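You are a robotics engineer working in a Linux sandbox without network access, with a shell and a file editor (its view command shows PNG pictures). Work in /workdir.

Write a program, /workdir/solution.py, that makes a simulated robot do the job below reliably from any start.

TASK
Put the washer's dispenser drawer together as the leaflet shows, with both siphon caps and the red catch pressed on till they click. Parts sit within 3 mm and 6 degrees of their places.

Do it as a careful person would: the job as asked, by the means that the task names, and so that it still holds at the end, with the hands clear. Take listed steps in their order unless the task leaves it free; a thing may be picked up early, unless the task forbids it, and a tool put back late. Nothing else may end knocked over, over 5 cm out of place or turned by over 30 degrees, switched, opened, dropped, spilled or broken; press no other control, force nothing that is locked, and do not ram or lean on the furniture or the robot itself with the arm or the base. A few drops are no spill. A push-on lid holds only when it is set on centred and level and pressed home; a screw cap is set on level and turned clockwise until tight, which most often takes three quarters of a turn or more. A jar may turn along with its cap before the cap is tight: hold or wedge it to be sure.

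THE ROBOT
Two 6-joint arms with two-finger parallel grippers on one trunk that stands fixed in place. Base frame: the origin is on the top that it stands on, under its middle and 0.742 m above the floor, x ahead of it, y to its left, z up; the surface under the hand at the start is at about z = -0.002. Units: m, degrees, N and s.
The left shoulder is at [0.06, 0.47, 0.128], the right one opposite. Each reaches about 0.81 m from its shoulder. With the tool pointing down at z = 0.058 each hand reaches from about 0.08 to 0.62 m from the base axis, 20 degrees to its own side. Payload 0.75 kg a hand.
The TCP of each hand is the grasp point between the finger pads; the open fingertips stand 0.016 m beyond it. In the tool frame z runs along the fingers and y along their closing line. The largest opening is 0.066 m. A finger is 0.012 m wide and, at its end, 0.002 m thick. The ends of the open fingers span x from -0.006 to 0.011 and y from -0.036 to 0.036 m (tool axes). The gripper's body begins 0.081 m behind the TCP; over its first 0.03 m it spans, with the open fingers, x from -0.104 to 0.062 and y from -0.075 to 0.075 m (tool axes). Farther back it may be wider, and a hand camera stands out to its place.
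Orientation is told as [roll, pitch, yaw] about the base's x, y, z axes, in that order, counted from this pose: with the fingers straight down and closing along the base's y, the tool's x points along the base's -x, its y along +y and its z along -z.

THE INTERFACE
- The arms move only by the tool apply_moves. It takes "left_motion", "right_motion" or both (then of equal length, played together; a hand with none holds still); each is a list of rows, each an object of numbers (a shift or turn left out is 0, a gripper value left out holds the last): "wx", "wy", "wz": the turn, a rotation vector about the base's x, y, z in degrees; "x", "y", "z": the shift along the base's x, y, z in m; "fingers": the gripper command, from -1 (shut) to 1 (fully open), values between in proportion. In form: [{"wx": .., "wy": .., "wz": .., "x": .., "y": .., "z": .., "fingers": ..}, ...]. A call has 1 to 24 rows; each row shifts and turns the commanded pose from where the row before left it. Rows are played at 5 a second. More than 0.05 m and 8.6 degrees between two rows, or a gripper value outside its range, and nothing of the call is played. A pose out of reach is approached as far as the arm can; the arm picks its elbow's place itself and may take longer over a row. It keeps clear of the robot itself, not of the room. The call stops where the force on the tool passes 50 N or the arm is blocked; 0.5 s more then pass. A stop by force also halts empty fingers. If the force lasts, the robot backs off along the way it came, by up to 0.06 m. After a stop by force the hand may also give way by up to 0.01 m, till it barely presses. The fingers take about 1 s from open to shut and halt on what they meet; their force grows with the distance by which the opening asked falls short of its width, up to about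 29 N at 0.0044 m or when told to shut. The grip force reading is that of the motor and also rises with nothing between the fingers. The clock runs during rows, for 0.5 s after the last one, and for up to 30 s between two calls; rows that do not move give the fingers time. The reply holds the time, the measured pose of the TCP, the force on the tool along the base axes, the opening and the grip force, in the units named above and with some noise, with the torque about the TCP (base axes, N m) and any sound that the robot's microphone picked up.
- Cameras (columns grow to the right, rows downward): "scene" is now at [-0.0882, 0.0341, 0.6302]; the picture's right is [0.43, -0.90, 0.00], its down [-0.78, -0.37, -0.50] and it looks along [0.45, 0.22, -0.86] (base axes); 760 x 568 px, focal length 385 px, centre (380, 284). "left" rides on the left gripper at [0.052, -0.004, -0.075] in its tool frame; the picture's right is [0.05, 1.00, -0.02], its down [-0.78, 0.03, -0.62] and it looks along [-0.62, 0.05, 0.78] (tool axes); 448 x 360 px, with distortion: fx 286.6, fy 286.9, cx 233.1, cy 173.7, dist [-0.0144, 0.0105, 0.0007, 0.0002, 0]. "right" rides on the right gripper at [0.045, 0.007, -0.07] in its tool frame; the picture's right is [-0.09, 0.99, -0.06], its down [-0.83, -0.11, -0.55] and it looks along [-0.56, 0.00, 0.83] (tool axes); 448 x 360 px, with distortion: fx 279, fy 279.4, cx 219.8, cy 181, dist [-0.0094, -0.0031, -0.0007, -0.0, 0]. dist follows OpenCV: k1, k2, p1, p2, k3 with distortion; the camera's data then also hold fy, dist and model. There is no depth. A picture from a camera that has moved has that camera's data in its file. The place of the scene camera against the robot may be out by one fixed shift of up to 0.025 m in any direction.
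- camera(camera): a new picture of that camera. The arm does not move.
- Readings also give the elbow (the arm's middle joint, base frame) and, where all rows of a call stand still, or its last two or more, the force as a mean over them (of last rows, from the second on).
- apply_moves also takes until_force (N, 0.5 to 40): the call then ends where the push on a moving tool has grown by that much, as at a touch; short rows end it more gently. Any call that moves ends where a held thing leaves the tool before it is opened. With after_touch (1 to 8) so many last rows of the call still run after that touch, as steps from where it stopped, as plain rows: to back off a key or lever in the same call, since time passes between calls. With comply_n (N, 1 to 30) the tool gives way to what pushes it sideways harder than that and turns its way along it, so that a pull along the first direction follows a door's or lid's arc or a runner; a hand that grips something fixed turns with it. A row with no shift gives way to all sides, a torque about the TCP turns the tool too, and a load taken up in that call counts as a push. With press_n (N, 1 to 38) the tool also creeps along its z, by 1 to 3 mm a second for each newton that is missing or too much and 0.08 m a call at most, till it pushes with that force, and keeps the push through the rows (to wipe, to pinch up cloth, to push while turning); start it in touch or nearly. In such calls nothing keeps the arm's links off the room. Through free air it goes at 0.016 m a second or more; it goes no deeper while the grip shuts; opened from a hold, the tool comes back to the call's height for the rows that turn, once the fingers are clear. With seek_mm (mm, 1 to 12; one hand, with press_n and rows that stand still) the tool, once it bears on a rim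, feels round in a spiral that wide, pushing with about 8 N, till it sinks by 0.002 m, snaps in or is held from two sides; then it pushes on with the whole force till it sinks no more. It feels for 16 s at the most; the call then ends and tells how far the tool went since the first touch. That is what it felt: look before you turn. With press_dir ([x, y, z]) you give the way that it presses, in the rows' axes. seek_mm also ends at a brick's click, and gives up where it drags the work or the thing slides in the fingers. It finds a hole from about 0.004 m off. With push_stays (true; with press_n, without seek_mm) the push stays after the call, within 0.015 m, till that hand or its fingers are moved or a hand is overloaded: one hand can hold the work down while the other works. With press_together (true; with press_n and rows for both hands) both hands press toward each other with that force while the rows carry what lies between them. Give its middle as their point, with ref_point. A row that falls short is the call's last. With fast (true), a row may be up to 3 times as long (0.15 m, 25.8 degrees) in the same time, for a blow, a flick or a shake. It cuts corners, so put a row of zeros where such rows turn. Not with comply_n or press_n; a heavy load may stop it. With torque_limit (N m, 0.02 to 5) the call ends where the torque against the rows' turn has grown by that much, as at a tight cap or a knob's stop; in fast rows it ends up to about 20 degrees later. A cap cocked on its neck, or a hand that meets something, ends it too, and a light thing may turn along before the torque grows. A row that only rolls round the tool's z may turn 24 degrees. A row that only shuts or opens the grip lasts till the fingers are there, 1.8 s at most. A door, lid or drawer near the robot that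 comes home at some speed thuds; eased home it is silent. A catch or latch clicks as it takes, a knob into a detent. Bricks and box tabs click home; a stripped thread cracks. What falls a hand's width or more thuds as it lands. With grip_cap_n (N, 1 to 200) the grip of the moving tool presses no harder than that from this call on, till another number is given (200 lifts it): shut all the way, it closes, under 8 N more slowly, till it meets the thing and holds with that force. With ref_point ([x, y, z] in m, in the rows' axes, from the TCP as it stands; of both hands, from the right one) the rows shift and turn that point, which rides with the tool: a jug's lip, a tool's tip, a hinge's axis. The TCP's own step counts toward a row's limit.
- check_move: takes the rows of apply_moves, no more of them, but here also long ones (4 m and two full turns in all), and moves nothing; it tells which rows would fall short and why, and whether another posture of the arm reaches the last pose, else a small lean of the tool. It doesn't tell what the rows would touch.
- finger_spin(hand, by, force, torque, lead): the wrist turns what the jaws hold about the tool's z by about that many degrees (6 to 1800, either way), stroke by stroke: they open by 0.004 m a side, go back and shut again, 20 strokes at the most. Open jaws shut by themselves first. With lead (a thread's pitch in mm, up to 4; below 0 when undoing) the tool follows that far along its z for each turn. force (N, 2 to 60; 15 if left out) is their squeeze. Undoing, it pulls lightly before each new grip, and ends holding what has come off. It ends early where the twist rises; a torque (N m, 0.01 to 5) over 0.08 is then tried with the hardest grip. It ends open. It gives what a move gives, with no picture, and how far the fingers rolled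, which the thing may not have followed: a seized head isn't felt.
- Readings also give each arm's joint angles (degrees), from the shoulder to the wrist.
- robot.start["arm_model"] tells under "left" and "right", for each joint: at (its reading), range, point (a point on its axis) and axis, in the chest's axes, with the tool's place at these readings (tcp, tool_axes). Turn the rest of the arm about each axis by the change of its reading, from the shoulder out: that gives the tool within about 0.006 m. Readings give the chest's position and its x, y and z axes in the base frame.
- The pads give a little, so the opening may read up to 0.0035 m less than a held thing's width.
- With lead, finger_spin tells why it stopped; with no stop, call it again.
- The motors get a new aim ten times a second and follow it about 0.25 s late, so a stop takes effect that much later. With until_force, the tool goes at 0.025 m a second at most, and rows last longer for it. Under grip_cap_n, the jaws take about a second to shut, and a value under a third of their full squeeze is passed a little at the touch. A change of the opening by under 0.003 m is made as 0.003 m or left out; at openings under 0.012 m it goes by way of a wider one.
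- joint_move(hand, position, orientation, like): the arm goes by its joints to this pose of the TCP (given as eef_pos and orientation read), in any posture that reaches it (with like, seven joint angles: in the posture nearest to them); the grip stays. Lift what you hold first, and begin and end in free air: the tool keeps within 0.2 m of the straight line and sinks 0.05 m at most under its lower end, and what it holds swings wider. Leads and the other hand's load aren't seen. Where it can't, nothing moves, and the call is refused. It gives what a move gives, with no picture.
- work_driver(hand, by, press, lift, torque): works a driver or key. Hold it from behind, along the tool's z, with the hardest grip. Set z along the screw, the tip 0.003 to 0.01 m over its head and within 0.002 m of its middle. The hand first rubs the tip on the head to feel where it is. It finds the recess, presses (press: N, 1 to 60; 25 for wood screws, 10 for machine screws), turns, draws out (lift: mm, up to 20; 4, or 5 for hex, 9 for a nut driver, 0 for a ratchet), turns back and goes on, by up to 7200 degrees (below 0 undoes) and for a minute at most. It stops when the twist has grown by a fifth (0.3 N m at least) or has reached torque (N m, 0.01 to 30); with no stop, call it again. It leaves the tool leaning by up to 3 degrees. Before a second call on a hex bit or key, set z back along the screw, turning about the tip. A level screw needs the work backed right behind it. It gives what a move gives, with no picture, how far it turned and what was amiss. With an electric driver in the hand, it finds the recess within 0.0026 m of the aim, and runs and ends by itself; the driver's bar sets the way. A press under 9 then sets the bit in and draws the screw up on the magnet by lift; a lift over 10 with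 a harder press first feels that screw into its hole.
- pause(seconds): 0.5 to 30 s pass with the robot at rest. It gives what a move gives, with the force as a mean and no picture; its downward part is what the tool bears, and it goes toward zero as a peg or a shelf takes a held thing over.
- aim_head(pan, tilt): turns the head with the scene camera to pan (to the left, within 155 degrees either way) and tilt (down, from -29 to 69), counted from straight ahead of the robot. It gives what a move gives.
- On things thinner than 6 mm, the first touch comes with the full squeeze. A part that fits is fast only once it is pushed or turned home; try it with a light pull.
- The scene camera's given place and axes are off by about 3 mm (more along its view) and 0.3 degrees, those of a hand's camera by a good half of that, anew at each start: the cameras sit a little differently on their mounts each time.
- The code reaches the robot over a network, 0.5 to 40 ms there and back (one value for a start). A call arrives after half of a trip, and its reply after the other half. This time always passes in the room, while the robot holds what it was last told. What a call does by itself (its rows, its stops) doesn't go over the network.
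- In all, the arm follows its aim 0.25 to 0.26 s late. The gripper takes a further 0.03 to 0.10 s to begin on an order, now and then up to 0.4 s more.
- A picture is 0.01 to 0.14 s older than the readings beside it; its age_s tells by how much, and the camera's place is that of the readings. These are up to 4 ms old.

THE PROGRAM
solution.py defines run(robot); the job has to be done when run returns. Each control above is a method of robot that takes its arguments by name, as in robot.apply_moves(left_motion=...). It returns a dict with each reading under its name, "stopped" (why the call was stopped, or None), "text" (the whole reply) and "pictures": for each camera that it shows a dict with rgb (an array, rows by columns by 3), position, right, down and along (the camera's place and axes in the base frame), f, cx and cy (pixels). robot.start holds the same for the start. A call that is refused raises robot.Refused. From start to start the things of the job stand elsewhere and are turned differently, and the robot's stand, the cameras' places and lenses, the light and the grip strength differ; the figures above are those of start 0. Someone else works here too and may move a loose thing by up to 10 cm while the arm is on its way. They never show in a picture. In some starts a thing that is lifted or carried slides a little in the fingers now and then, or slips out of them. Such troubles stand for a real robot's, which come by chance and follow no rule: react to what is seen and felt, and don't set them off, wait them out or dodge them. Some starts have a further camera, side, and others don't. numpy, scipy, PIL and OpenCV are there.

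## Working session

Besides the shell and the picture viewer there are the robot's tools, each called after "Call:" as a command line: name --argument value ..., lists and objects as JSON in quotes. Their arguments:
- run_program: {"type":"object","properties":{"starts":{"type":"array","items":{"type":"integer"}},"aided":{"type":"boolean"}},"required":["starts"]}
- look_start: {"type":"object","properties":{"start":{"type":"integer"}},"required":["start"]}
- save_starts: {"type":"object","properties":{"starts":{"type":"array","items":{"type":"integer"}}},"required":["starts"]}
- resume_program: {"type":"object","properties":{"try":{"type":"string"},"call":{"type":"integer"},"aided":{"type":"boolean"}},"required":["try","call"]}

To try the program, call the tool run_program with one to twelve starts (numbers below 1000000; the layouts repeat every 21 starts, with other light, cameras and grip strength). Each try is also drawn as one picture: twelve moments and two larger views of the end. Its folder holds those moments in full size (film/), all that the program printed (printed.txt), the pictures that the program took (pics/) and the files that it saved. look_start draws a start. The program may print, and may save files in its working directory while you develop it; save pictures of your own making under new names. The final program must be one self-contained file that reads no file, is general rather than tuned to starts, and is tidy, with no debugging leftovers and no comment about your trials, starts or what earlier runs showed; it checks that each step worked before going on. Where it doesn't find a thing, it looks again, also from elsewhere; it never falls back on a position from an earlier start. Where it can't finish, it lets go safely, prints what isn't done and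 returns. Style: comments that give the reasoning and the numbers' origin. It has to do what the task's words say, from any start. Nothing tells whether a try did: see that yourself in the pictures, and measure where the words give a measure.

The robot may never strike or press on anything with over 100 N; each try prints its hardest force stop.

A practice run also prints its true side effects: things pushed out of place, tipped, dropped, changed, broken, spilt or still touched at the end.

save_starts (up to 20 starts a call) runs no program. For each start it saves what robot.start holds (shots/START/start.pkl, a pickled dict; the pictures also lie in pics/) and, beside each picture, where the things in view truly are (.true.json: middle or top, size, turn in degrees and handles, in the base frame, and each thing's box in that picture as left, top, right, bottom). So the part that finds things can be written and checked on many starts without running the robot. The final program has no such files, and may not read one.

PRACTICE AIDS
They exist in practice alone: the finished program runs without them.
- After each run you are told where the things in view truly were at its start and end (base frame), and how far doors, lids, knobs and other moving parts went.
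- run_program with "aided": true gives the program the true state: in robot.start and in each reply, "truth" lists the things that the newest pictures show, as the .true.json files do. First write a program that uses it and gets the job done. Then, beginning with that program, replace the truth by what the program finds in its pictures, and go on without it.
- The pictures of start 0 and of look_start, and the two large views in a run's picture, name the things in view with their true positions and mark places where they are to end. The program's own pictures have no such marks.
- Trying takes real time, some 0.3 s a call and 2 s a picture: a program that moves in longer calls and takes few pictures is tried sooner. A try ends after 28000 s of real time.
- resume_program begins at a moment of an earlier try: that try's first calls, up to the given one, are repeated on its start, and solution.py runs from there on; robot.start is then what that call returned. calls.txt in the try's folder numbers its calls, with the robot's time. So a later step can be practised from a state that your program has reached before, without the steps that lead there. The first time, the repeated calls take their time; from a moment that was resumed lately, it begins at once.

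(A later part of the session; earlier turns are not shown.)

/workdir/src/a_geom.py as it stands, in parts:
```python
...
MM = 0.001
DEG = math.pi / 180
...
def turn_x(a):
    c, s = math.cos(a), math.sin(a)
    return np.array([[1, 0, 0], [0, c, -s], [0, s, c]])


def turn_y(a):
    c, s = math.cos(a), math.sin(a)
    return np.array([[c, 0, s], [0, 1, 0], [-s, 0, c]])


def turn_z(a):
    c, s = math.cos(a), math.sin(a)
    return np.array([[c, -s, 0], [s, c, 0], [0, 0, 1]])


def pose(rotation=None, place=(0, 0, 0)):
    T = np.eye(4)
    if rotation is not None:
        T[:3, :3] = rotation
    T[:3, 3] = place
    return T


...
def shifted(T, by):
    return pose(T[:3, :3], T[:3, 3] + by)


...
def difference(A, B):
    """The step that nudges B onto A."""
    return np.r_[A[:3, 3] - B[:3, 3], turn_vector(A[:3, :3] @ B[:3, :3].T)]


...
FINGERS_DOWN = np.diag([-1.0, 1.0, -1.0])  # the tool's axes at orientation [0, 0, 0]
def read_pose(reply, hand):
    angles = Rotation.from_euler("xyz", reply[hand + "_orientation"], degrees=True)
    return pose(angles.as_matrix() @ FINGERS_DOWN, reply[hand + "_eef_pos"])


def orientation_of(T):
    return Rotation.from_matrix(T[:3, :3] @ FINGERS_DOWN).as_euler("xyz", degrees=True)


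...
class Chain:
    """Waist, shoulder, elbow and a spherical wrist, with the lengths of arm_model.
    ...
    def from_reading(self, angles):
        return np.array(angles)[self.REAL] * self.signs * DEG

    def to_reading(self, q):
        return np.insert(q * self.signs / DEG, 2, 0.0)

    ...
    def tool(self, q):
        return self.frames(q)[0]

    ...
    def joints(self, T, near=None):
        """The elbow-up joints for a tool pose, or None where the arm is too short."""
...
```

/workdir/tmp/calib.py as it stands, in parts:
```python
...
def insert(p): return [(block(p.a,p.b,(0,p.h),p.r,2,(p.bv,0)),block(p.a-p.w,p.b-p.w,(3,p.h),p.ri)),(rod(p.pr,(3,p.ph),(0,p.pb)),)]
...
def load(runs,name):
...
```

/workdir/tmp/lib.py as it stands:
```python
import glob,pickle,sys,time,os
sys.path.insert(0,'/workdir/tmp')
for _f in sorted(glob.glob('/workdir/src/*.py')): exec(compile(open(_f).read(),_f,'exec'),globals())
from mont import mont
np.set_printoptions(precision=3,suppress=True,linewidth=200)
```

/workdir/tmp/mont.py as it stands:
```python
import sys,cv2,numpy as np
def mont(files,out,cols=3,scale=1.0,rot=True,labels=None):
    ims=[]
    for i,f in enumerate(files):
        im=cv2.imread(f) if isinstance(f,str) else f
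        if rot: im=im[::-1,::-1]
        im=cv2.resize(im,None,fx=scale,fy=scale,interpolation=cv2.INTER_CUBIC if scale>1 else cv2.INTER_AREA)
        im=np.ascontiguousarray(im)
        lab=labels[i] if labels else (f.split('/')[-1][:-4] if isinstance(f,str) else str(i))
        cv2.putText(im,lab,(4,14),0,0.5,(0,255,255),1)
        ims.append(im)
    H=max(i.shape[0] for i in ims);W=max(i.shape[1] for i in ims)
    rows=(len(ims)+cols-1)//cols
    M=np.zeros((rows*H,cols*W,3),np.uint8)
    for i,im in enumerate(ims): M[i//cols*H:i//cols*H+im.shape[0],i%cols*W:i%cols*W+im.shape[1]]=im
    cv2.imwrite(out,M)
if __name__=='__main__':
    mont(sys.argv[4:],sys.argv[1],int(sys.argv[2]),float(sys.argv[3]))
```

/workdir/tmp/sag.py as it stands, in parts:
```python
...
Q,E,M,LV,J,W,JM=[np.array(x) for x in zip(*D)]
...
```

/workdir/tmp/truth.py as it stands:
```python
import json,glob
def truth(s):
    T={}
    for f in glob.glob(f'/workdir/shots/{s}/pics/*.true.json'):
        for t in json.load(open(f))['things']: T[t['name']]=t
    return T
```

View /workdir/start0/pics/000_scene.png

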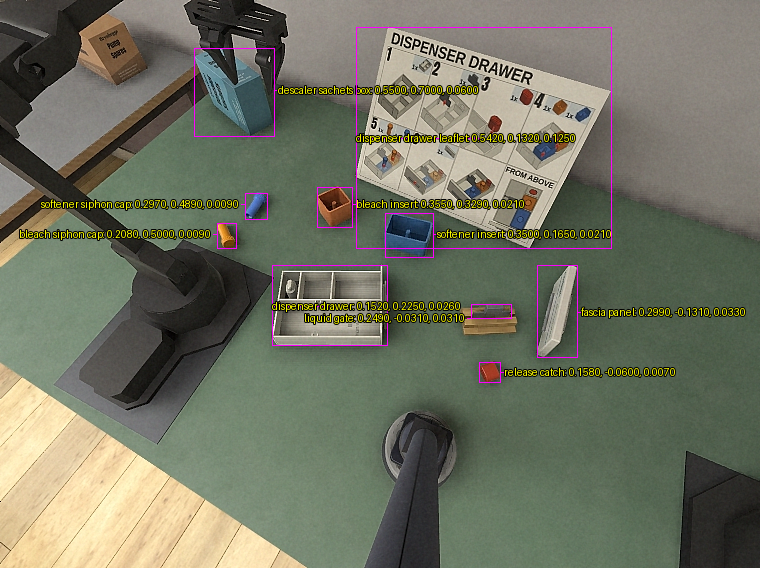

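```bash
cd /workdir && cat exp/views.py exp/fingers.py tmp/errs.py tmp/fing.py tmp/sag.py; ls runs/005_start20 runs/005_start20/film | head -40
```

```text
import pickle,time
def run(robot):
    st=robot.start; LOG=[('start',{},st)]
    T={t['name']:t for t in st['truth']}
    ch={h:Chain(st,h) for h in('left','right')}
    cam={}
    for h in ch:
        c=st['pictures'][h];cam[h]=inverse(read_pose(st,h))@pose(np.c_[c['right'],c['down'],c['along']],c['position'])
    def call(name,tag=None,**k):
        try: r=getattr(robot,name)(**k)
        except robot.Refused as e:
            print('REFUSED',name,k,e); return None
        k['tag']=tag
        if r.get('stopped'): print(r['stopped'])
        for t in r.get('truth') or []: T[t['name']]=t
        LOG.append((name,k,r)); return r
    def jm(h,P):
        q=ch[h].joints(P)
        return call('joint_move',hand=h,position=P[:3,3].tolist(),orientation=orientation_of(P).tolist(),like=ch[h].to_reading(q).tolist())
    body=np.array([[x,y,z] for x in(-.104,.062) for y in(-.075,.075) for z in(-.081,-.11)]+[[0,y,.016] for y in(-.04,.04)]+[[-.13,0,-.15],[0,0,-.2]])
    rng=np.random.default_rng(int(abs(T['dispenser drawer']['centre'][0])*1000))
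    def ok(h,P,zmin=0.095):
        q=ch[h].joints(P)
        if q is None or ch[h].room(q)<5*DEG or q[4]<15*DEG or q[2]<22*DEG or abs(q[3])>100*DEG: return False
        b=apply(P,body)
        if b[:,2].min()<zmin: return False
        L=T.get('dispenser drawer leaflet',{'centre':[.55,0,0]})['centre']
        if (b[:,0]-(L[0]-0.13)-b[:,2]*0.7).max()>0: return False
        if np.hypot(b[:,0],b[:,1]).min()<0.12 or P[0,3]<0.03: return False
        return True
    def view(h,target,dist,yaw,tilt):
        R=turn(np.r_[tilt,0])@turn_z(yaw)@FINGERS_DOWN
        return pose(R,np.array(target)-R@(cam[h][:3,2]*dist+cam[h][:3,3]))
    def park(h):
        jm(h,pose(FINGERS_DOWN,[.32,.5 if h=='left' else -.47,.25]))
    park('right')
    for h in('left','right'):
        n=0
        for i in range(3000):
            P=view(h,np.array(T['dispenser drawer']['centre'])+rng.normal(0,.012,3),rng.uniform(.19,.38),rng.uniform(-3.14,3.14),rng.normal(0,.4,2)*(rng.random()<.6))
            if ok(h,P) and jm(h,P):
                call('camera',camera=h,tag='dispenser drawer');n+=1
                if n>=(30 if h=='left' else 16): break
        if T['dispenser drawer']['size'][1]>.2005:
          for name in ['softener insert','bleach insert','softener siphon cap','release catch','liquid gate','fascia panel']:
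            n=0
            for i in range(1500):
                P=view(h,np.array(T[name]['centre']),rng.uniform(.15,.22) if name!='fascia panel' else rng.uniform(.17,.3),rng.uniform(-3.14,3.14),rng.normal(0,.4,2)*(rng.random()<.7))
                if ok(h,P,.085) and jm(h,P):
                    call('camera',camera=h,tag=name);n+=1
                    if n>=(6 if (h=='right')==(name in('liquid gate','fascia panel')) else 2): break
        park(h)
    pickle.dump(LOG,open('log.pkl','wb'))

import pickle,time
def run(robot):
    st=robot.start; LOG=[('start',{},st)]
    ch={h:Chain(st,h) for h in('left','right')}
    def call(name,tag=None,**k):
        try: r=getattr(robot,name)(**k)
        except robot.Refused as e:
            print('REFUSED',name,k,e); return None
        k['tag']=tag
        if r.get('stopped'): print(r['stopped'])
        LOG.append((name,k,r)); return r
    def jm(h,P):
        q=ch[h].joints(P)
        return call('joint_move',hand=h,position=P[:3,3].tolist(),orientation=orientation_of(P).tolist(),like=ch[h].to_reading(q).tolist())
    jm('left',pose(FINGERS_DOWN@turn_z(-1.0),[.2,.68,.12]))
    jm('right',pose(FINGERS_DOWN,[.33,-.3,.12]))
    for f in (1,.5,0,-.3,-.6,-.8,-1,1):
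        r=call('apply_moves',left_motion=[{'fingers':f}]*3,right_motion=[{'fingers':f}]*3)
        print(f,r['t'],r['left_width'],r['right_width'],r['left_grasp_force'])
        for h in ch: call('camera',camera=h,tag=r[h+'_width'])
    # the left gripper seen by the right camera
    jm('right',pose(turn_z(90*DEG)@turn_y(-55*DEG)@FINGERS_DOWN,[.25,-.08,.30]))
    for yaw in (0,-45,-90,-135,-179,45,90):
        jm('left',pose(turn_z(yaw*DEG)@FINGERS_DOWN,[.25,.13,.21]))
        call('camera',camera='right',tag='gripper')
    jm('right',pose(FINGERS_DOWN,[.33,-.4,.2]))
    # how the arm follows small steps
    for place in ([.3,.3,.17],[.4,.05,.17]):
        jm('left',pose(FINGERS_DOWN,place))
        for ax in 'xyz':
            for d in [2]*8+[-2]*12+[2]*4:
                call('apply_moves',left_motion=[{ax:d*MM}],tag='step')
        call('pause',seconds=5,tag='step')
        call('pause',seconds=20,tag='step')
        for ax in ('wx','wy','wz'):
            for d in [.5]*4+[-.5]*8+[.5]*4:
                call('apply_moves',left_motion=[{ax:d}],tag='step')
    pickle.dump(LOG,open('log.pkl','wb'))
from lib import *
F=[f for f in pickle.load(open('tmp/fits_drawer.pkl','rb')) if f['sup']>.65]
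st=pickle.load(open('shots/0/start.pkl','rb'));CH={h:Chain(st,h) for h in('left','right')}
def grav(ch,q):
    T,P,A=ch.frames(q);ms=[(1,(P[1]+P[2])/2,.8),(2,(P[2]+P[3])/2,.75),(5,P[3]+T[:3,2]*.07-T[:3,0]*.012,.8)]
    return np.array([sum(m*np.cross(c-P[j],[0,0,-9.8])@A[j] for l,c,m in ms if j<=l) for j in range(6)])
for f in F:
    ch=CH[f['h']];R=f['told']@inverse(f['M']);q=f['q']=ch.joints(R);J=ch.jacobian(q);Tt=f['W']@inverse(f['pose'])@inverse(f['M'])
    f['d']=difference(Tt,R);p=R[:3,3]
    def about(c,Rm=np.eye(3)): return np.block([[Rm,-cross_matrix(p-c)@Rm],[np.zeros((3,3)),Rm]])
    A=about(f['W'][:3,3],(Tt@f['M'])[:3,:3]);f['C']=A@np.linalg.inv(f['info'])@A.T
    qc=ch.joints(read_pose({'a_orientation':f['cmd']['orientation'],'a_eef_pos':f['cmd']['position']},'a'),q);g=grav(ch,q);T,P,Ax=ch.frames(q);f['e']=qc-q;f['g']=g;f['J']=J
    f['B']=dict(off=J*2*DEG,cam=about(f['told'][:3,3],R[:3,:3])*np.r_[[.003]*3,[.3*DEG]*3],obj=about(f['W'][:3,3])[:,[0,1,2,5]]*[.0005,.0005,.0005,.4*DEG],sc=np.r_[(Tt@f['M'])[:3,3]-f['W'][:3,3],0,0,0][:,None]*.003,
      grav=(J*g)[:,1:5]*[.2,.3,1,1]*DEG,back=J*np.tanh((qc-q)/(.2*DEG))*.3*DEG,gsign=(J*np.tanh(g/.05))[:,1:]*.3*DEG,base=about(ch.shoulder)*np.r_[[.004]*3,[1*DEG]*3],
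      links=np.vstack([np.array([unit(P[2]-P[1]),Ax[3],Ax[5]]).T,np.zeros((3,3))])*.002,sin1=np.c_[J*np.sin(q),J*np.cos(q)]*.5*DEG,sin2=np.c_[J*np.sin(2*q),J*np.cos(2*q)]*.3*DEG,lin=J*q*.01,
      rotw=about(p,turn_z(q[0]))*np.r_[[.005]*3,[2*DEG]*3],rotb=about(p)[:,3:]*2*DEG,
      axes=np.c_[about(P[1],turn_z(q[0]))[:,3:],about(P[2],turn_z(q[0])@turn_y(q[1]))[:,3:],about(P[3],turn_z(q[0])@turn_y(q[1]+q[2]))[:,3:]]*.7*DEG)
G=sorted({(f['run'],f['h']) for f in F})
def ev(keys,show=False):
    ll=0;res=[]
    for g in G:
        S=[f for f in F if (f['run'],f['h'])==g]
        B=np.vstack([np.hstack([f['B'][k] for k in keys]) for f in S]);d=np.concatenate([f['d'] for f in S])
        from scipy.linalg import block_diag
        N=block_diag(*[f['C']+f['J']@f['J'].T*(.05*DEG)**2 for f in S]);K=B@B.T+N;a=np.linalg.solve(K,d);ll+=-.5*d@a-.5*np.linalg.slogdet(K)[1];x=B.T@a
        r=(d-B@x).reshape(-1,6);res.append(r)
        for f,rr in zip(S,r): f['r']=rr
        if show:
            i=0;o=''
            for k in keys:
                n=S[0]['B'][k].shape[1]
                if k in show: o+=' %s %s'%(k,x[i:i+n].round(1))
                i+=n
            print(g[0][9:],g[1][0],len(S),o)
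    r=np.vstack(res);return ll,(np.median(abs(r),0)*1.48*np.r_[[1e3]*3,[1/DEG]*3]).round(2)
if __name__=='__main__':
    keys=['off','cam','obj','sc'];print(keys,ev(keys))
    for it in range(6):
        c=sorted([(ev(keys+[k]),k) for k in F[0]['B'] if k not in keys],key=lambda x:-x[0][0]);keys.append(c[0][1]);print(c[0],[(k,round(v[0]-c[0][0][0])) for v,k in c[1:5]])
    ev(keys[:8],['off']+keys[4:7])
from lib import *
from scipy.optimize import least_squares
# silhouette points of the fingers vs. a convex finger model, with per-camera mount offsets
D=[]
for si,s in enumerate((20,0,9)):
    L=pickle.load(open(f'runs/006_start{s}/log.pkl','rb'));st=L[0][2]
    for n,k,r in L:
        if n=='camera' and k['tag']!='gripper' and k['tag']>0.003:
            h=k['camera'];p=Picture(r['pictures'][h]);M=inverse(read_pose(st,h))@Picture(st['pictures'][h]).told
            D.append((si*2+(h=='right'),k['tag'],p,M))
def finger(P): 
    return np.array([[P[0],P[2],16],[P[1],P[2],16],[P[0],P[2]+1.5,16],[P[1],P[2]+P[3],16],[P[4],P[5],-36],[20,P[5],-36],[-12,P[6],-22],[P[7],P[6],-22]])*MM
P=np.array([-1,9,0,2,-16,3,22,17.]+[0]*18)
def lines(P,c,w,p,M,sg):
    F=(finger(P)+[0,w/2,0])*[1,sg,1];M2=shifted(M,P[8+3*c:11+3*c]*MM);uv=p.project(apply(inverse(M2),F))
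    t=np.linspace(.15,.85,8)[:,None];o=[];nn=[]
    for a,b,f in((0,1,1),(0,4,1),(3,7,.9),(1,3,1)):
        X=F[a]+(F[b]-F[a])*(t*f if (a,b)!=(1,3) else np.full((1,1),.5));q=p.project(apply(inverse(M2),X));d=unit(uv[b]-uv[a]);n=np.array([d[1],-d[0]]);n*=np.sign(n@(q[0]-uv.mean(0)));o.append(q);nn.append(np.tile(n,(len(q),1)))
    return np.vstack(o),np.vstack(nn)
for R in (16,10,5,3,3):
    A=[]
    for c,w,p,M in D:
        for sg in(1,-1):
            q,n=lines(P,c,w,p,M,sg);st=np.arange(-R,R+.1,.25);dx,dy=(pixels_at(s,q[:,None]+n[:,None]*st[:,None])[...,1] for s in p.slopes(.7))
            r=dx*n[:,:1]+dy*n[:,1:];A.append((q+n*st[r.argmax(1)][:,None],n,(r.max(1)>.1)&p.shows(q,8)))
    def res(P):
        o=[P[8:]*1.0,[0]];i=0
        for c,w,p,M in D:
            for sg in(1,-1):
                a,n,g=A[i];i+=1;o.append((np.sum((lines(P,c,w,p,M,sg)[0]-a)*n,1))[g])
        return np.concatenate(o)
    r=least_squares(res,P,loss='cauchy',f_scale=R/4,max_nfev=8);P=r.x;print(P[:8],np.median(abs(r.fun)))
print(P[8:].reshape(-1,3))
ims=[]
for c,w,p,M in [D[1],D[7],D[11]]:
    im=p.rgb[:,:,::-1].copy()
    for sg in(1,-1):
        for q in lines(P,c,w,p,M,sg)[0]: cv2.circle(im,tuple(q.round().astype(int).tolist()),1,(0,0,255),-1)
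        for F,col in((finger(P),(0,255,255)),(np.vstack([block((-16,20),(3,24),(-62,-22)),block((-16,20),(3,45),(-62,-50))])*MM,(255,255,0))):
            F=(F+[0,w/2,0])*[1,sg,1]
            cv2.polylines(im,[cv2.convexHull(p.project(apply(inverse(shifted(M,P[8+3*c:11+3*c]*MM)),F)).round().astype('i4'))],True,col)
    ims.append(im)
mont(ims,'tmp/a.png',3,1)
from lib import *
from scipy.optimize import least_squares
def lever(ch,q):
    T,P,A=ch.frames(q);g=np.array([0,0,-1.])
    V=[(1,P[2]-P[1]),(2,P[3]-P[2]),(5,T[:3,2]*.1),(5,-T[:3,0]*.1)]
    return np.array([[np.cross(v,g)@A[j]*(j<=l) for l,v in V] for j in range(6)])
D=[]
for run in glob.glob('runs/00[56]_start*'):
    L=pickle.load(open(run+'/log.pkl','rb'));st=L[0][2];CH={h:Chain(st,h) for h in('left','right')};last={}
    for n,k,r in L:
        if n=='joint_move': h=k['hand'];C=read_pose({'a_orientation':k['orientation'],'a_eef_pos':k['position']},'a')
        elif k.get('tag')=='step' and n=='apply_moves':
            h='left';m=k['left_motion'][0];C=nudged(C,np.array([m.get(a,0)*(DEG if a[0]=='w' else 1) for a in('x','y','z','wx','wy','wz')]))
        else: continue
        ch=CH[h];q=ch.joints(read_pose(r,h));qc=ch.joints(C,q)
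        if h in last and q[4]>.4: D.append((q,qc-q,q-last[h],lever(ch,q),ch.jacobian(q),np.r_[r[h+'_force'],r[h+'_wrist_torque']],n=='joint_move'))
        last[h]=q
Q,E,M,LV,J,W,JM=[np.array(x) for x in zip(*D)]
# force reading = pinv(Jv^T) (kp e + gravity)
for mode in ('pinv','three','full'):
    A=np.array([np.linalg.pinv(j[:3].T) if mode=='pinv' else np.c_[np.linalg.inv(j[:3,:3].T),np.zeros((3,3))] if mode=='three' else np.linalg.inv(j.T)[:3] for j in J])
    f=lambda x:(np.einsum('nij,nj->ni',A,-(E*x[:6]+LV@x[6:]))-W[:,:3]).ravel()
    r=least_squares(f,[43,265,227,10,37,10,10,10,5,1],loss='soft_l1');print(mode,r.x.round(1),np.median(abs(r.fun))*1.48)
    if mode=='pinv': x=r.x
kp=np.array([43,265,227,10.4,37,10.4]);G=LV@x[6:]
for jm in (True,False):
  for j in range(6):
    m=(JM==jm)&(abs(M[:,j])>(3 if jm else .15)*DEG);s=np.sign(M[m,j]);X=np.c_[-G[m,j],s,s*abs(G[m,j])]
    r=least_squares(lambda c:X@c-E[m,j]/DEG,[0,0,0],loss='soft_l1',f_scale=.1);print(jm,j,m.sum(),r.x.round(3),'1/kp',round(57.3/kp[j],3),'res',(np.median(abs(r.fun))*1.48).round(3),'Gmax',abs(G[m,j]).max().round(2))
runs/005_start20:
calls.txt
film
film.png
log.pkl
pics
printed.txt
solution.py

runs/005_start20/film:
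00_0s.png
01_16s.png
02_33s.png
03_44s.png
04_57s.png
05_73s.png
06_86s.png
07_106s.png
08_119s.png
09_134s.png
10_158s.png
11_172s.png
```

```bash
cd /workdir && cat tmp/leaf.py; ls runs/004_start20/pics | head -80 | tr '\n' ' '; python3 - <<'E'
import sys;sys.path.insert(0,'tmp')
from truth import truth
for s in range(21):
    T=truth(s)
    print(s,' | '.join('%s %.2f %.2f %d'%(k,*T[n]['centre'][:2],T[n]['yaw']) if n in T else k+' ?' for k,n in [('D','dispenser drawer'),('G','liquid gate'),('K','release catch'),('Is','softener insert'),('Ib','bleach insert'),('Cs','softener siphon cap'),('Cb','bleach siphon cap'),('F','fascia panel'),('L','dispenser drawer leaflet')]))
E
```

```text
import sys; sys.path.insert(0,'/workdir/tmp')
from truth import *
import pickle,numpy as np,cv2
from mont import mont
ims=[];labs=[]
for s in range(40):
    T=truth(s)
    if 'dispenser drawer leaflet' not in T: continue
    t=T['dispenser drawer leaflet'];d=pickle.load(open(f'/workdir/shots/{s}/start.pkl','rb'))
    a=np.radians(t['yaw']);ex=np.array([np.cos(a),np.sin(a),0]);ey=np.array([-np.sin(a),np.cos(a),0]);c=np.array(t['centre']);w,dd,h=np.array(t['size'])/2
    P=np.array([c-ex*w+ey*dd+[0,0,h],c+ex*w+ey*dd+[0,0,h],c+ex*w-ey*dd-[0,0,h],c-ex*w-ey*dd-[0,0,h]])
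    best=None
    for n in('scene','side'):
        if n not in d['pictures']: continue
        p=d['pictures'][n];v=P-p['position'];uv=np.c_[v@p['right'],v@p['down']]/(v@p['along'])[:,None]*p['f']+[p['cx'],p['cy']]
        A=cv2.contourArea(uv.astype('f4'))
        if best is None or A>best[0]: best=(A,uv,p)
    H=cv2.getPerspectiveTransform(best[1].astype('f4'),np.float32([[0,0],[200,0],[200,155],[0,155]]))
    ims.append(cv2.warpPerspective(best[2]['rgb'][:,:,::-1],H,(200,155)));labs.append(str(s))
mont(ims,'/workdir/tmp/a.png',7,1,False,labs)
000_left.json 000_left.png 000_right.json 000_right.png 000_scene.json 000_scene.png 000_side.json 000_side.png 005_left.json 005_left.png 010_left.json 010_left.png 013_left.json 013_left.png 019_left.json 019_left.png 021_left.json 021_left.png 024_left.json 024_left.png 026_left.json 026_left.png 029_left.json 029_left.png 031_left.json 031_left.png 033_left.json 033_left.png 036_left.json 036_left.png 038_left.json 038_left.png 040_left.json 040_left.png 043_left.json 043_left.png 045_left.json 045_left.png 048_left.json 048_left.png 050_left.json 050_left.png 053_left.json 053_left.png 055_left.json 055_left.png 057_left.json 057_left.png 061_right.json 061_right.png 063_right.json 063_right.png 066_right.json 066_right.png 068_right.json 068_right.png 071_right.json 071_right.png 073_right.json 073_right.png 075_right.json 075_right.png 078_right.json 078_right.png 0 D 0.15 0.23 25 | G 0.25 -0.03 117 | K 0.16 -0.06 -137 | Is 0.35 0.17 -172 | Ib 0.35 0.33 147 | Cs 0.30 0.49 -176 | Cb 0.21 0.50 54 | F 0.30 -0.13 -179 | L 0.54 0.13 -95
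1 D 0.27 0.10 64 | G 0.22 -0.08 77 | K 0.36 -0.05 117 | Is 0.44 0.11 -50 | Ib 0.37 0.32 44 | Cs 0.23 0.27 105 | Cb 0.42 0.22 77 | F 0.21 -0.34 89 | L 0.62 -0.01 -83
2 D 0.14 0.14 164 | G 0.33 0.37 29 | K 0.33 0.43 174 | Is 0.32 -0.01 -166 | Ib 0.19 0.32 106 | Cs 0.31 0.20 -117 | Cb 0.30 0.12 -23 | F 0.21 -0.02 -122 | L 0.56 0.20 -85
3 D 0.08 0.14 -99 | G 0.20 -0.02 95 | K 0.44 -0.06 42 | Is 0.32 0.26 -91 | Ib 0.18 0.34 169 | Cs 0.01 0.30 166 | Cb 0.30 0.07 -38 | F 0.23 -0.21 -87 | L 0.50 0.30 -100
4 D 0.41 0.19 -84 | G 0.39 0.03 89 | K 0.04 0.19 72 | Is 0.25 0.27 -105 | Ib 0.22 0.06 81 | Cs 0.27 0.14 -62 | Cb 0.16 0.28 69 | F 0.17 -0.09 25 | L 0.63 0.19 -83
5 D 0.43 0.19 174 | G 0.23 0.20 -85 | K 0.42 -0.06 10 | Is 0.30 -0.08 175 | Ib 0.28 0.46 116 | Cs 0.24 0.04 74 | Cb 0.36 0.38 160 | F 0.15 -0.23 -117 | L ?
6 D 0.27 0.07 -131 | G 0.45 0.13 133 | K 0.39 -0.31 -148 | Is 0.38 0.27 141 | Ib 0.35 -0.11 -100 | Cs 0.25 0.26 41 | Cb 0.20 0.34 -142 | F 0.20 -0.12 -167 | L 0.64 0.07 -92
7 D 0.19 0.17 -100 | G 0.37 -0.07 82 | K 0.12 0.05 20 | Is 0.26 -0.00 -61 | Ib 0.24 0.36 3 | Cs 0.45 0.37 -3 | Cb 0.42 0.24 124 | F 0.39 0.08 -9 | L 0.65 0.12 -88
8 D 0.45 0.19 47 | G 0.40 -0.06 -119 | K 0.29 -0.10 29 | Is 0.26 0.24 -63 | Ib 0.23 0.54 -10 | Cs 0.35 0.51 -23 | Cb 0.27 0.12 62 | F 0.15 -0.12 -173 | L 0.68 0.22 -91
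9 D 0.19 0.16 -29 | G 0.40 0.00 86 | K 0.39 0.23 49 | Is 0.27 0.46 -49 | Ib 0.41 0.32 130 | Cs 0.15 0.33 82 | Cb 0.40 0.16 159 | F 0.25 -0.06 125 | L 0.60 0.32 -79
10 D 0.40 0.01 75 | G 0.27 -0.13 46 | K 0.22 0.03 40 | Is 0.17 0.15 106 | Ib 0.33 0.28 -144 | Cs 0.34 -0.31 -112 | Cb 0.45 0.40 97 | F 0.12 -0.08 77 | L 0.67 0.07 -88
11 D 0.25 0.09 -176 | G 0.40 0.05 84 | K 0.13 0.22 -47 | Is 0.20 0.40 61 | Ib 0.35 0.29 -156 | Cs 0.34 -0.23 -173 | Cb 0.27 0.53 -160 | F 0.17 -0.13 -135 | L 0.60 0.15 -95
12 D 0.39 0.20 -95 | G 0.23 0.16 82 | K 0.24 0.28 -130 | Is 0.22 -0.09 159 | Ib 0.30 0.38 142 | Cs 0.30 -0.06 -63 | Cb 0.34 0.07 86 | F 0.12 0.01 -94 | L ?
13 D 0.14 0.12 -164 | G 0.22 0.31 -28 | K ? | Is 0.28 -0.01 173 | Ib 0.26 0.41 -161 | Cs 0.27 0.14 -70 | Cb 0.20 0.42 -88 | F 0.37 -0.03 84 | L 0.52 0.18 -93
14 D 0.38 0.20 -174 | G 0.30 -0.07 122 | K 0.30 0.04 -10 | Is 0.26 0.42 101 | Ib 0.08 0.26 67 | Cs 0.16 -0.04 3 | Cb 0.42 -0.13 -154 | F 0.20 -0.26 104 | L 0.65 0.10 -87
15 D 0.40 0.11 104 | G 0.35 -0.08 89 | K 0.43 0.30 -139 | Is 0.19 0.29 86 | Ib 0.08 0.29 123 | Cs 0.20 0.04 -85 | Cb 0.36 0.24 92 | F 0.17 -0.23 -38 | L 0.61 0.15 -84
16 D 0.18 0.09 175 | G 0.37 0.03 -115 | K 0.31 -0.29 91 | Is 0.31 -0.10 4 | Ib 0.27 0.33 40 | Cs 0.07 0.31 -31 | Cb 0.30 0.24 -91 | F 0.15 -0.17 33 | L ?
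17 D 0.27 0.15 97 | G 0.04 0.12 17 | K 0.07 -0.07 139 | Is 0.34 -0.08 140 | Ib 0.28 0.31 -133 | Cs 0.10 0.27 4 | Cb 0.01 0.29 -31 | F 0.13 -0.29 120 | L 0.51 0.16 -91
18 D 0.42 0.21 -12 | G 0.47 0.05 57 | K 0.42 -0.12 -144 | Is 0.20 0.02 156 | Ib 0.36 0.36 -52 | Cs 0.27 0.15 80 | Cb 0.24 0.32 -11 | F 0.12 0.01 -62 | L 0.66 0.19 -91
19 D 0.20 -0.06 173 | G 0.37 -0.04 -98 | K 0.21 0.08 174 | Is 0.20 0.27 -45 | Ib 0.14 0.16 139 | Cs 0.39 0.33 -96 | Cb 0.31 0.20 134 | F 0.48 -0.02 70 | L 0.66 -0.06 -99
20 D 0.23 0.10 107 | G 0.35 -0.05 76 | K 0.28 0.23 -39 | Is 0.46 0.16 86 | Ib 0.45 0.28 129 | Cs 0.33 0.32 175 | Cb 0.42 0.09 12 | F 0.18 -0.11 3 | L 0.64 0.13 -87
```

View /workdir/tmp/c_catch.png

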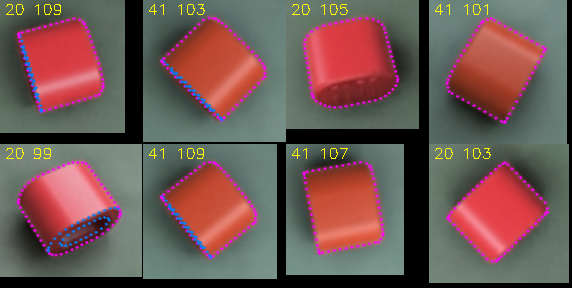

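```bash
cd /workdir && export OMP_NUM_THREADS=1 OPENBLAS_NUM_THREADS=1 && cat > tmp/plot.py <<'E'
import cv2,numpy as np
def scatter(series,title='',W=420,H=300):
    im=np.full((H,W,3),255,np.uint8)
    X=np.concatenate([np.ravel(s[0]) for s in series]);Y=np.concatenate([np.ravel(s[1]) for s in series])
    x0,x1,y0,y1=X.min(),X.max()+1e-9,Y.min(),Y.max()+1e-9
    f=lambda x,y:(int(40+(x-x0)/(x1-x0)*(W-50)),int(H-20-(y-y0)/(y1-y0)*(H-40)))
    if y0<0<y1: cv2.line(im,f(x0,0),f(x1,0),(200,200,200))
    if x0<0<x1: cv2.line(im,f(0,y0),f(0,y1),(200,200,200))
    for s,c in zip(series,[(0,0,220),(220,0,0),(0,150,0),(0,140,255),(200,0,200),(0,0,0),(150,150,0)]):
        P=[f(x,y) for x,y in zip(np.ravel(s[0]),np.ravel(s[1]))]
        for p in P: cv2.circle(im,p,2,c,-1)
        if len(s)>2: cv2.polylines(im,[np.int32(P)],False,c)
    for t,p in((title,(45,12)),('%.3g'%y1,(0,24)),('%.3g'%y0,(0,H-22)),('%.3g'%x0,(35,H-4)),('%.3g'%x1,(W-45,H-4))): cv2.putText(im,t,p,0,.4,(0,0,0))
    return im
E
cat > tmp/sag2.py <<'E'
exec(open('tmp/sag.py').read().split('# force')[0])
from plot import scatter
ims=[]
for j in range(6):
    m=JM&(abs(M[:,j])>3*DEG);s=np.sign(M[:,j])
    x=LV[:,j]@[1.9,1.2,.56,.1] if j else LV[:,1]@[1.9,1.2,.56,.1]
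    ims.append(scatter([(x[m&(s>0)]*9.8,E[m&(s>0),j]/DEG),(x[m&(s<0)]*9.8,E[m&(s<0),j]/DEG)],'joint %d cmd-q vs gravity'%j))
mont(ims,'tmp/a.png',3,1,False,['']*6)
E
rm -f tmp/a.png; PYTHONPATH=tmp python3 tmp/sag2.py
```

```text
Traceback (most recent call last):
  File "/workdir/tmp/sag2.py", line 1, in <module>
    exec(open('tmp/sag.py').read().split('# force')[0])
    ~~~~^^^^^^^^^^^^^^^^^^^^^^^^^^^^^^^^^^^^^^^^^^^^^^^
  File "<string>", line 1, in <module>
  File "/workdir/tmp/lib.py", line 3, in <module>
    for _f in sorted(glob.glob('/workdir/src/*.py')): exec(compile(open(_f).read(),_f,'exec'),globals())
                                                      ~~~~^^^^^^^^^^^^^^^^^^^^^^^^^^^^^^^^^^^^^^^^^^^^^^
  File "/workdir/src/a_geom.py", line 4, in <module>
    import cv2
ModuleNotFoundError: No module named 'cv2'
```

View /workdir/tmp/a.png

```text
The path /workdir/tmp/a.png does not exist. Please provide a valid path.
```

```bash
cd /workdir && export OMP_NUM_THREADS=1 OPENBLAS_NUM_THREADS=1 && echo $PYTHONPATH; rm -f tmp/a.png; python3 tmp/sag2.py
```

```text
(no output)
```

View /workdir/tmp/a.png

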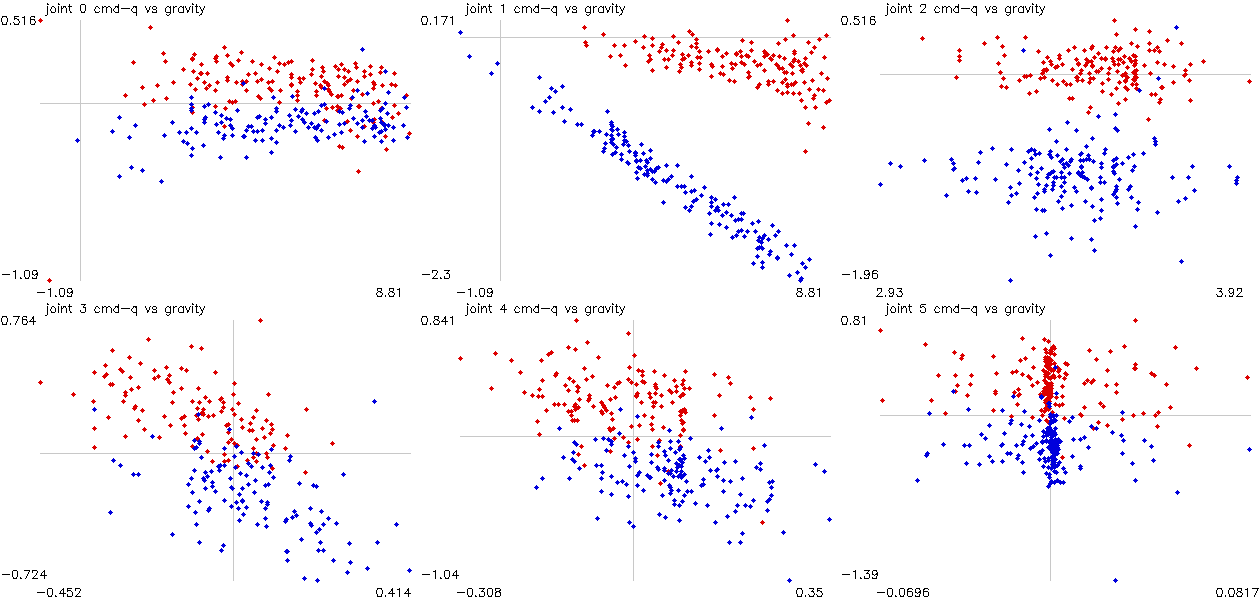

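```bash
cd /workdir && cat > exp/joints.py <<'E'

import pickle,time
def run(robot):
    st=robot.start; LOG=[('start',{},st)]
    ch=Chain(st,'left')
    def call(name,tag=None,**k):
        try: r=getattr(robot,name)(**k)
        except robot.Refused as e:
            print('REFUSED',name,k,e); return None
        k['tag']=tag
        if r.get('stopped'): print(r['stopped'])
        LOG.append((name,k,r)); return r
    def jm(P):
        q=ch.joints(P)
        call('joint_move',hand='left',position=P[:3,3].tolist(),orientation=orientation_of(P).tolist(),like=ch.to_reading(q).tolist(),tag=('jm',q))
        return q
    def row(q0,q1):
        d=difference(ch.tool(q1),ch.tool(q0))
        return dict(zip(('x','y','z','wx','wy','wz'),np.r_[d[:3],d[3:]/DEG].tolist()))
    for i,P in enumerate([pose(FINGERS_DOWN,[.25,.32,.14]),pose(turn_z(-.8)@FINGERS_DOWN,[.25,.1,.14]),pose(turn_z(-.8)@FINGERS_DOWN,[.36,.02,.14]),pose(turn_z(-.8)@turn_x(.7)@FINGERS_DOWN,[.3,.2,.16]),pose(turn_z(-.8)@turn_y(-.5)@FINGERS_DOWN,[.3,.1,.16])]):
        q=jm(P)
        step=np.array([.1,.2,.2,.1,.15,.1])*DEG*[1,1,-1,1,1,1]
        for d in [1]*16+[-1]*28+[1]*24:
            call('apply_moves',left_motion=[row(q,q+d*step)],tag=(i,q+d*step));q=q+d*step
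    # press on the bare table
    call('apply_moves',left_motion=[{'fingers':-1}])
    for i,p in enumerate([[.2,.68,.04]]):
        jm(pose(FINGERS_DOWN,[p[0],p[1],.2]))
        P=pose(FINGERS_DOWN,p);q=jm(P)
        for d in [-2]*22+[2]*22:
            P=shifted(P,[0,0,d*MM]);call('apply_moves',left_motion=[{'z':d*MM}],tag=(10+i,ch.joints(P)))
    pickle.dump(LOG,open('log.pkl','wb'))
E
cat src/a_geom.py exp/joints.py > solution.py
```

```text
(no output)
```

Call:
run_program --starts '[20,41,9]'

```text
start 20: the program ran to its end; ended at 292 s after 392 calls; force stops 1, the hardest at 60 N; side effects: none; picture: runs/007_start20/film.png
truly, at the start (base frame, m): dispenser drawer middle [0.226, 0.1, 0.022], turned 107.0 degrees; softener insert middle [0.462, 0.161, 0.017], turned 86.0 degrees; bleach insert middle [0.445, 0.285, 0.017], turned 129.0 degrees; liquid gate middle [0.351, -0.054, 0.026], turned 76.0 degrees; fascia panel middle [0.183, -0.11, 0.029], turned 3.0 degrees; softener siphon cap middle [0.332, 0.317, 0.003], turned 175.0 degrees; bleach siphon cap middle [0.42, 0.093, 0.003], turned 12.0 degrees; release catch middle [0.284, 0.235, 0.002], turned -39.0 degrees; slotted block middle [0.351, -0.054, 0.003], turned -104.0 degrees; dispenser drawer leaflet middle [0.638, 0.127, 0.13], turned -87.0 degrees; descaler sachets box middle [0.62, 0.718, 0.071], turned -96.0 degrees
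truly, at the end (base frame, m): dispenser drawer middle [0.226, 0.1, 0.022], turned 107.0 degrees; softener insert middle [0.462, 0.161, 0.017], turned 86.0 degrees; bleach insert middle [0.445, 0.285, 0.017], turned 129.0 degrees; liquid gate middle [0.351, -0.054, 0.026], turned 76.0 degrees; fascia panel middle [0.183, -0.11, 0.029], turned 3.0 degrees; softener siphon cap middle [0.332, 0.317, 0.003], turned 175.0 degrees; bleach siphon cap middle [0.42, 0.093, 0.003], turned 12.0 degrees; release catch middle [0.284, 0.235, 0.002], turned -39.0 degrees; slotted block middle [0.351, -0.054, 0.003], turned -104.0 degrees; dispenser drawer leaflet middle [0.638, 0.127, 0.13], turned -87.0 degrees; descaler sachets box middle [0.62, 0.718, 0.071], turned -96.0 degrees
REFUSED joint_move {'hand': 'left', 'position': [0.25, 0.1, 0.14], 'orientation': [0.0, 0.0, -45.836623610465864], 'like': [62.81888891452278, 12.633164611921522, 0.0, 90.45068597275603, -0.0, 76.91614941532245, 16.98226530405692]} it found no way there; nothing moved
REFUSED joint_move {'hand': 'left', 'position': [0.36, 0.02, 0.14], 'orientation': [0.0, 0.0, -45.836623610465864], 'like': [56.309932474020215, 41.024108684121536, 0.0, 44.280560915556784, -0.0, 94.6953304003217, 10.473308863554356]} it found no way there; nothing moved
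stopped in row 1 (left hand): the force on the tool passed its limit at 60 N (the readings are from after the stop); the commanded pose is now the measured one

start 41: the program ran to its end; ended at 292 s after 392 calls; force stops 1, the hardest at 60 N; side effects: none; picture: runs/007_start41/film.png
truly, at the start (base frame, m): dispenser drawer middle [0.226, 0.1, 0.022], turned 107.0 degrees; softener insert middle [0.462, 0.161, 0.017], turned 86.0 degrees; bleach insert middle [0.445, 0.285, 0.017], turned 129.0 degrees; liquid gate middle [0.351, -0.054, 0.026], turned 76.0 degrees; fascia panel middle [0.183, -0.11, 0.029], turned 3.0 degrees; softener siphon cap middle [0.332, 0.317, 0.003], turned 175.0 degrees; bleach siphon cap middle [0.42, 0.093, 0.003], turned 12.0 degrees; release catch middle [0.284, 0.235, 0.002], turned -39.0 degrees; slotted block middle [0.351, -0.054, 0.003], turned -104.0 degrees; dispenser drawer leaflet middle [0.638, 0.127, 0.13], turned -87.0 degrees
truly, at the end (base frame, m): dispenser drawer middle [0.226, 0.1, 0.022], turned 107.0 degrees; softener insert middle [0.462, 0.161, 0.017], turned 86.0 degrees; bleach insert middle [0.445, 0.285, 0.017], turned 129.0 degrees; liquid gate middle [0.351, -0.054, 0.026], turned 76.0 degrees; fascia panel middle [0.183, -0.11, 0.029], turned 3.0 degrees; softener siphon cap middle [0.332, 0.317, 0.003], turned 175.0 degrees; bleach siphon cap middle [0.42, 0.093, 0.003], turned 12.0 degrees; release catch middle [0.284, 0.235, 0.002], turned -39.0 degrees; slotted block middle [0.351, -0.054, 0.003], turned -104.0 degrees; dispenser drawer leaflet middle [0.638, 0.127, 0.13], turned -87.0 degrees; descaler sachets box middle [0.619, 0.718, 0.071], turned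 -96.0 degrees
REFUSED joint_move {'hand': 'left', 'position': [0.25, 0.1, 0.14], 'orientation': [0.0, 0.0, -45.836623610465864], 'like': [62.81888891452278, 12.637484268373528, 0.0, 90.46414549621039, -0.0, 76.89837023541608, 16.982265304056913]} it found no way there; nothing moved
REFUSED joint_move {'hand': 'left', 'position': [0.36, 0.02, 0.14], 'orientation': [0.0, 0.0, -45.836623610465864], 'like': [56.309932474020215, 41.02130450601748, 0.0, 44.30479577297911, -0.0, 94.67389972100342, 10.473308863554351]} it found no way there; nothing moved
REFUSED joint_move {'hand': 'left', 'position': [0.3, 0.1, 0.16], 'orientation': [0.0, -28.64788975654116, -45.836623610465864], 'like': [60.0976509736064, 0.4848013025642891, 0.0, 107.4227071833779, -9.682501104630452, 44.6036650676026, 19.500603428254227]} it found no way there; nothing moved
stopped in row 1 (left hand): the force on the tool passed its limit at 60 N (the readings are from after the stop); the commanded pose is now the measured one

start 9: the program ran to its end; ended at 297 s after 392 calls; force stops 1, the hardest at 57 N; side effects: none; picture: runs/007_start9/film.png
truly, at the start (base frame, m): dispenser drawer middle [0.193, 0.163, 0.02], turned -29.0 degrees; softener insert middle [0.267, 0.457, 0.015], turned -49.0 degrees; bleach insert middle [0.414, 0.322, 0.015], turned 130.0 degrees; liquid gate middle [0.397, 0.002, 0.023], turned 86.0 degrees; fascia panel middle [0.253, -0.058, 0.026], turned 125.0 degrees; softener siphon cap middle [0.15, 0.334, 0.003], turned 82.0 degrees; bleach siphon cap middle [0.404, 0.16, 0.003], turned 159.0 degrees; release catch middle [0.392, 0.234, 0.001], turned 49.0 degrees; dispenser drawer leaflet middle [0.602, 0.319, 0.124], turned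 -79.0 degrees
truly, at the end (base frame, m): dispenser drawer middle [0.193, 0.163, 0.02], turned -29.0 degrees; softener insert middle [0.267, 0.457, 0.015], turned -49.0 degrees; bleach insert middle [0.414, 0.322, 0.015], turned 130.0 degrees; liquid gate middle [0.397, 0.002, 0.023], turned 86.0 degrees; fascia panel middle [0.253, -0.058, 0.026], turned 125.0 degrees; softener siphon cap middle [0.15, 0.334, 0.003], turned 82.0 degrees; bleach siphon cap middle [0.404, 0.16, 0.003], turned 159.0 degrees; release catch middle [0.392, 0.234, 0.001], turned 49.0 degrees; descaler sachets box middle [0.558, 0.776, 0.06], turned -70.0 degrees
stopped in row 1 (left hand): the force on the tool passed its limit at 57 N (the readings are from after the stop); the commanded pose is now the measured one
```

```bash
cd /workdir && export OMP_NUM_THREADS=1 OPENBLAS_NUM_THREADS=1 && cat > tmp/j2.py <<'E'
from lib import *
from plot import scatter
L=pickle.load(open('runs/007_start9/log.pkl','rb'));ch=Chain(L[0][2],'left')
ims=[]
S={}
for n,k,r in L[1:]:
    if n=='apply_moves' and k['tag']:
        i,qc=k['tag'];q=ch.joints(read_pose(r,'left'),qc);S.setdefault(i,[]).append((qc,q,ch.from_reading(r['left_joint angles']),r))
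for j in range(6):
    ims.append(scatter([(np.arange(len(S[i])),np.array([(a[0]-a[1])[j]/DEG for a in S[i]]),1) for i in range(5)],'cmd-q %d'%j))
mont(ims,'tmp/a.png',3,1,False,['']*6)
for a in S[10][:26]: print(ch.tool(a[0])[2,3].round(4),a[3]['left_eef_pos'],a[3]['left_force'],((a[0]-a[1])/DEG).round(2),a[3]['stopped'] is not None)
print(S[10][3][3]['text'])
E
rm -f tmp/a.png; python3 tmp/j2.py
```

```text
0.038 [0.1992, 0.6798, 0.0379] [0.8, 1.5, 3.1] [-0.08 -0.08  0.06 -0.07 -0.26  0.16] False
0.036 [0.1995, 0.6799, 0.0363] [0.0, 0.3, 3.8] [-0.08 -0.11  0.2   0.   -0.45  0.12] False
0.034 [0.1997, 0.6805, 0.0341] [-0.9, 0.6, 3.0] [-0.12 -0.25  0.3   0.   -0.42  0.08] False
0.032 [0.1994, 0.6798, 0.032] [1.1, 1.2, 3.3] [-0.04 -0.08  0.09 -0.07 -0.29  0.2 ] False
0.03 [0.1993, 0.68, 0.03] [1.5, 1.3, 2.6] [-0.09 -0.1   0.11 -0.07 -0.29  0.06] False
0.028 [0.1996, 0.6804, 0.028] [0.7, 1.1, 3.1] [-0.08 -0.18  0.21 -0.08 -0.3   0.07] False
0.026 [0.1994, 0.6795, 0.0261] [0.2, 0.8, 3.3] [-0.01 -0.02  0.05 -0.08 -0.31  0.15] False
0.024 [0.1996, 0.6802, 0.0242] [0.4, 1.5, 3.2] [-0.1  -0.17  0.25 -0.   -0.44 -0.  ] False
0.022 [0.1999, 0.6806, 0.0227] [0.2, 0.5, 2.6] [-0.09 -0.17  0.39  0.   -0.58  0.01] False
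0.02 [0.1996, 0.6798, 0.0201] [0.6, 0.7, 2.9] [-0.05 -0.13  0.18  0.   -0.41  0.05] False
0.018 [0.1996, 0.6804, 0.0184] [0.9, 1.1, 2.5] [-0.08 -0.11  0.24 -0.08 -0.41  0.07] False
0.016 [0.2003, 0.6809, 0.0166] [0.6, 0.3, 3.0] [-0.01 -0.21  0.42 -0.08 -0.48  0.14] False
0.014 [0.1998, 0.6802, 0.0142] [0.8, 1.6, 3.4] [-0.06 -0.18  0.28  0.   -0.45  0.04] False
0.012 [0.1995, 0.6803, 0.0132] [1.8, 1.0, 3.6] [-0.13  0.01  0.33 -0.   -0.69 -0.03] False
0.01 [0.1998, 0.6806, 0.0107] [1.0, 0.9, 3.3] [-0.11 -0.14  0.37 -0.   -0.59 -0.01] False
0.008 [0.1996, 0.6802, 0.0094] [-1.7, -2.4, 10.9] [-0.1   0.05  0.33 -0.   -0.74 -0.  ] False
0.006 [0.1996, 0.6802, 0.0092] [-3.1, -4.3, 22.3] [-0.1   0.37  0.44  0.   -1.17  0.1 ] False
0.004 [0.1995, 0.6802, 0.009] [-5.8, -7.5, 32.7] [-0.14  0.78  0.44  0.04 -1.45  0.03] False
0.002 [0.1995, 0.68, 0.0087] [-7.7, -8.8, 43.5] [-0.12  1.12  0.51  0.04 -1.85  0.05] False
0.0 [0.1996, 0.6792, 0.0096] [0.2, -0.9, 4.0] [ 0.    1.74  0.56  0.04 -2.52  0.27] True
-0.002 [0.1996, 0.6794, 0.0095] [-3.0, -3.5, 10.3] [ 0.02  2.11  0.65 -0.04 -2.89  0.35] False
-0.004 [0.1996, 0.6794, 0.0094] [-1.1, -4.5, 15.4] [ 0.02  2.46  0.75 -0.04 -3.35  0.35] False
-0.002 [0.1996, 0.6794, 0.0094] [-2.4, -4.5, 14.4] [ 0.02  2.09  0.64 -0.04 -2.87  0.35] False
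0.0 [0.1996, 0.6794, 0.0095] [-0.6, -3.5, 10.2] [ 0.02  1.74  0.53 -0.04 -2.41  0.35] False
0.002 [0.1996, 0.6791, 0.0096] [1.2, -2.5, 2.8] [ 0.02  1.39  0.43  0.04 -2.04  0.18] False
0.004 [0.1986, 0.6776, 0.0096] [0.6, -0.1, -3.9] [ 0.04  1.03  0.3   0.   -2.05  0.23] False
t: 267.6
left_eef_pos: [0.1994, 0.6798, 0.032]
left_orientation: [-0.2, 0.2, 0.2]
left_force: [1.1, 1.2, 3.3]
left_wrist_torque: [-0.05, 0.13, -0.04]
left_width: 0.0
left_grasp_force: 26.1
left_joint angles: [-56.4, -5.6, 0.0, 137.6, -0.1, 48.3, -56.2]
left_elbow: [0.0771, 0.495, 0.432]
right_eef_pos: [0.3952, -0.469, 0.2023]
right_orientation: [0.0, 0.9, 0.3]
right_force: [1.7, 0.1, 0.8]
right_wrist_torque: [-0.05, 0.09, 0.0]
right_width: 0.066
right_grasp_force: 0.1
right_joint angles: [0.1, -3.8, 0.0, 99.3, 0.0, 85.4, -0.2]
right_elbow: [0.0998, -0.47, 0.431]
left joints allow a turn about the tool's z of: [120.0, -230.0]
chest position: [0.0002, -0.0, 0.128]
chest axes: [[1.0, 0.0, 0.0], [0.0, 1.0, 0.0], [0.0, 0.0, 1.0]]
head pan, tilt: [14.9, 57.2]
```

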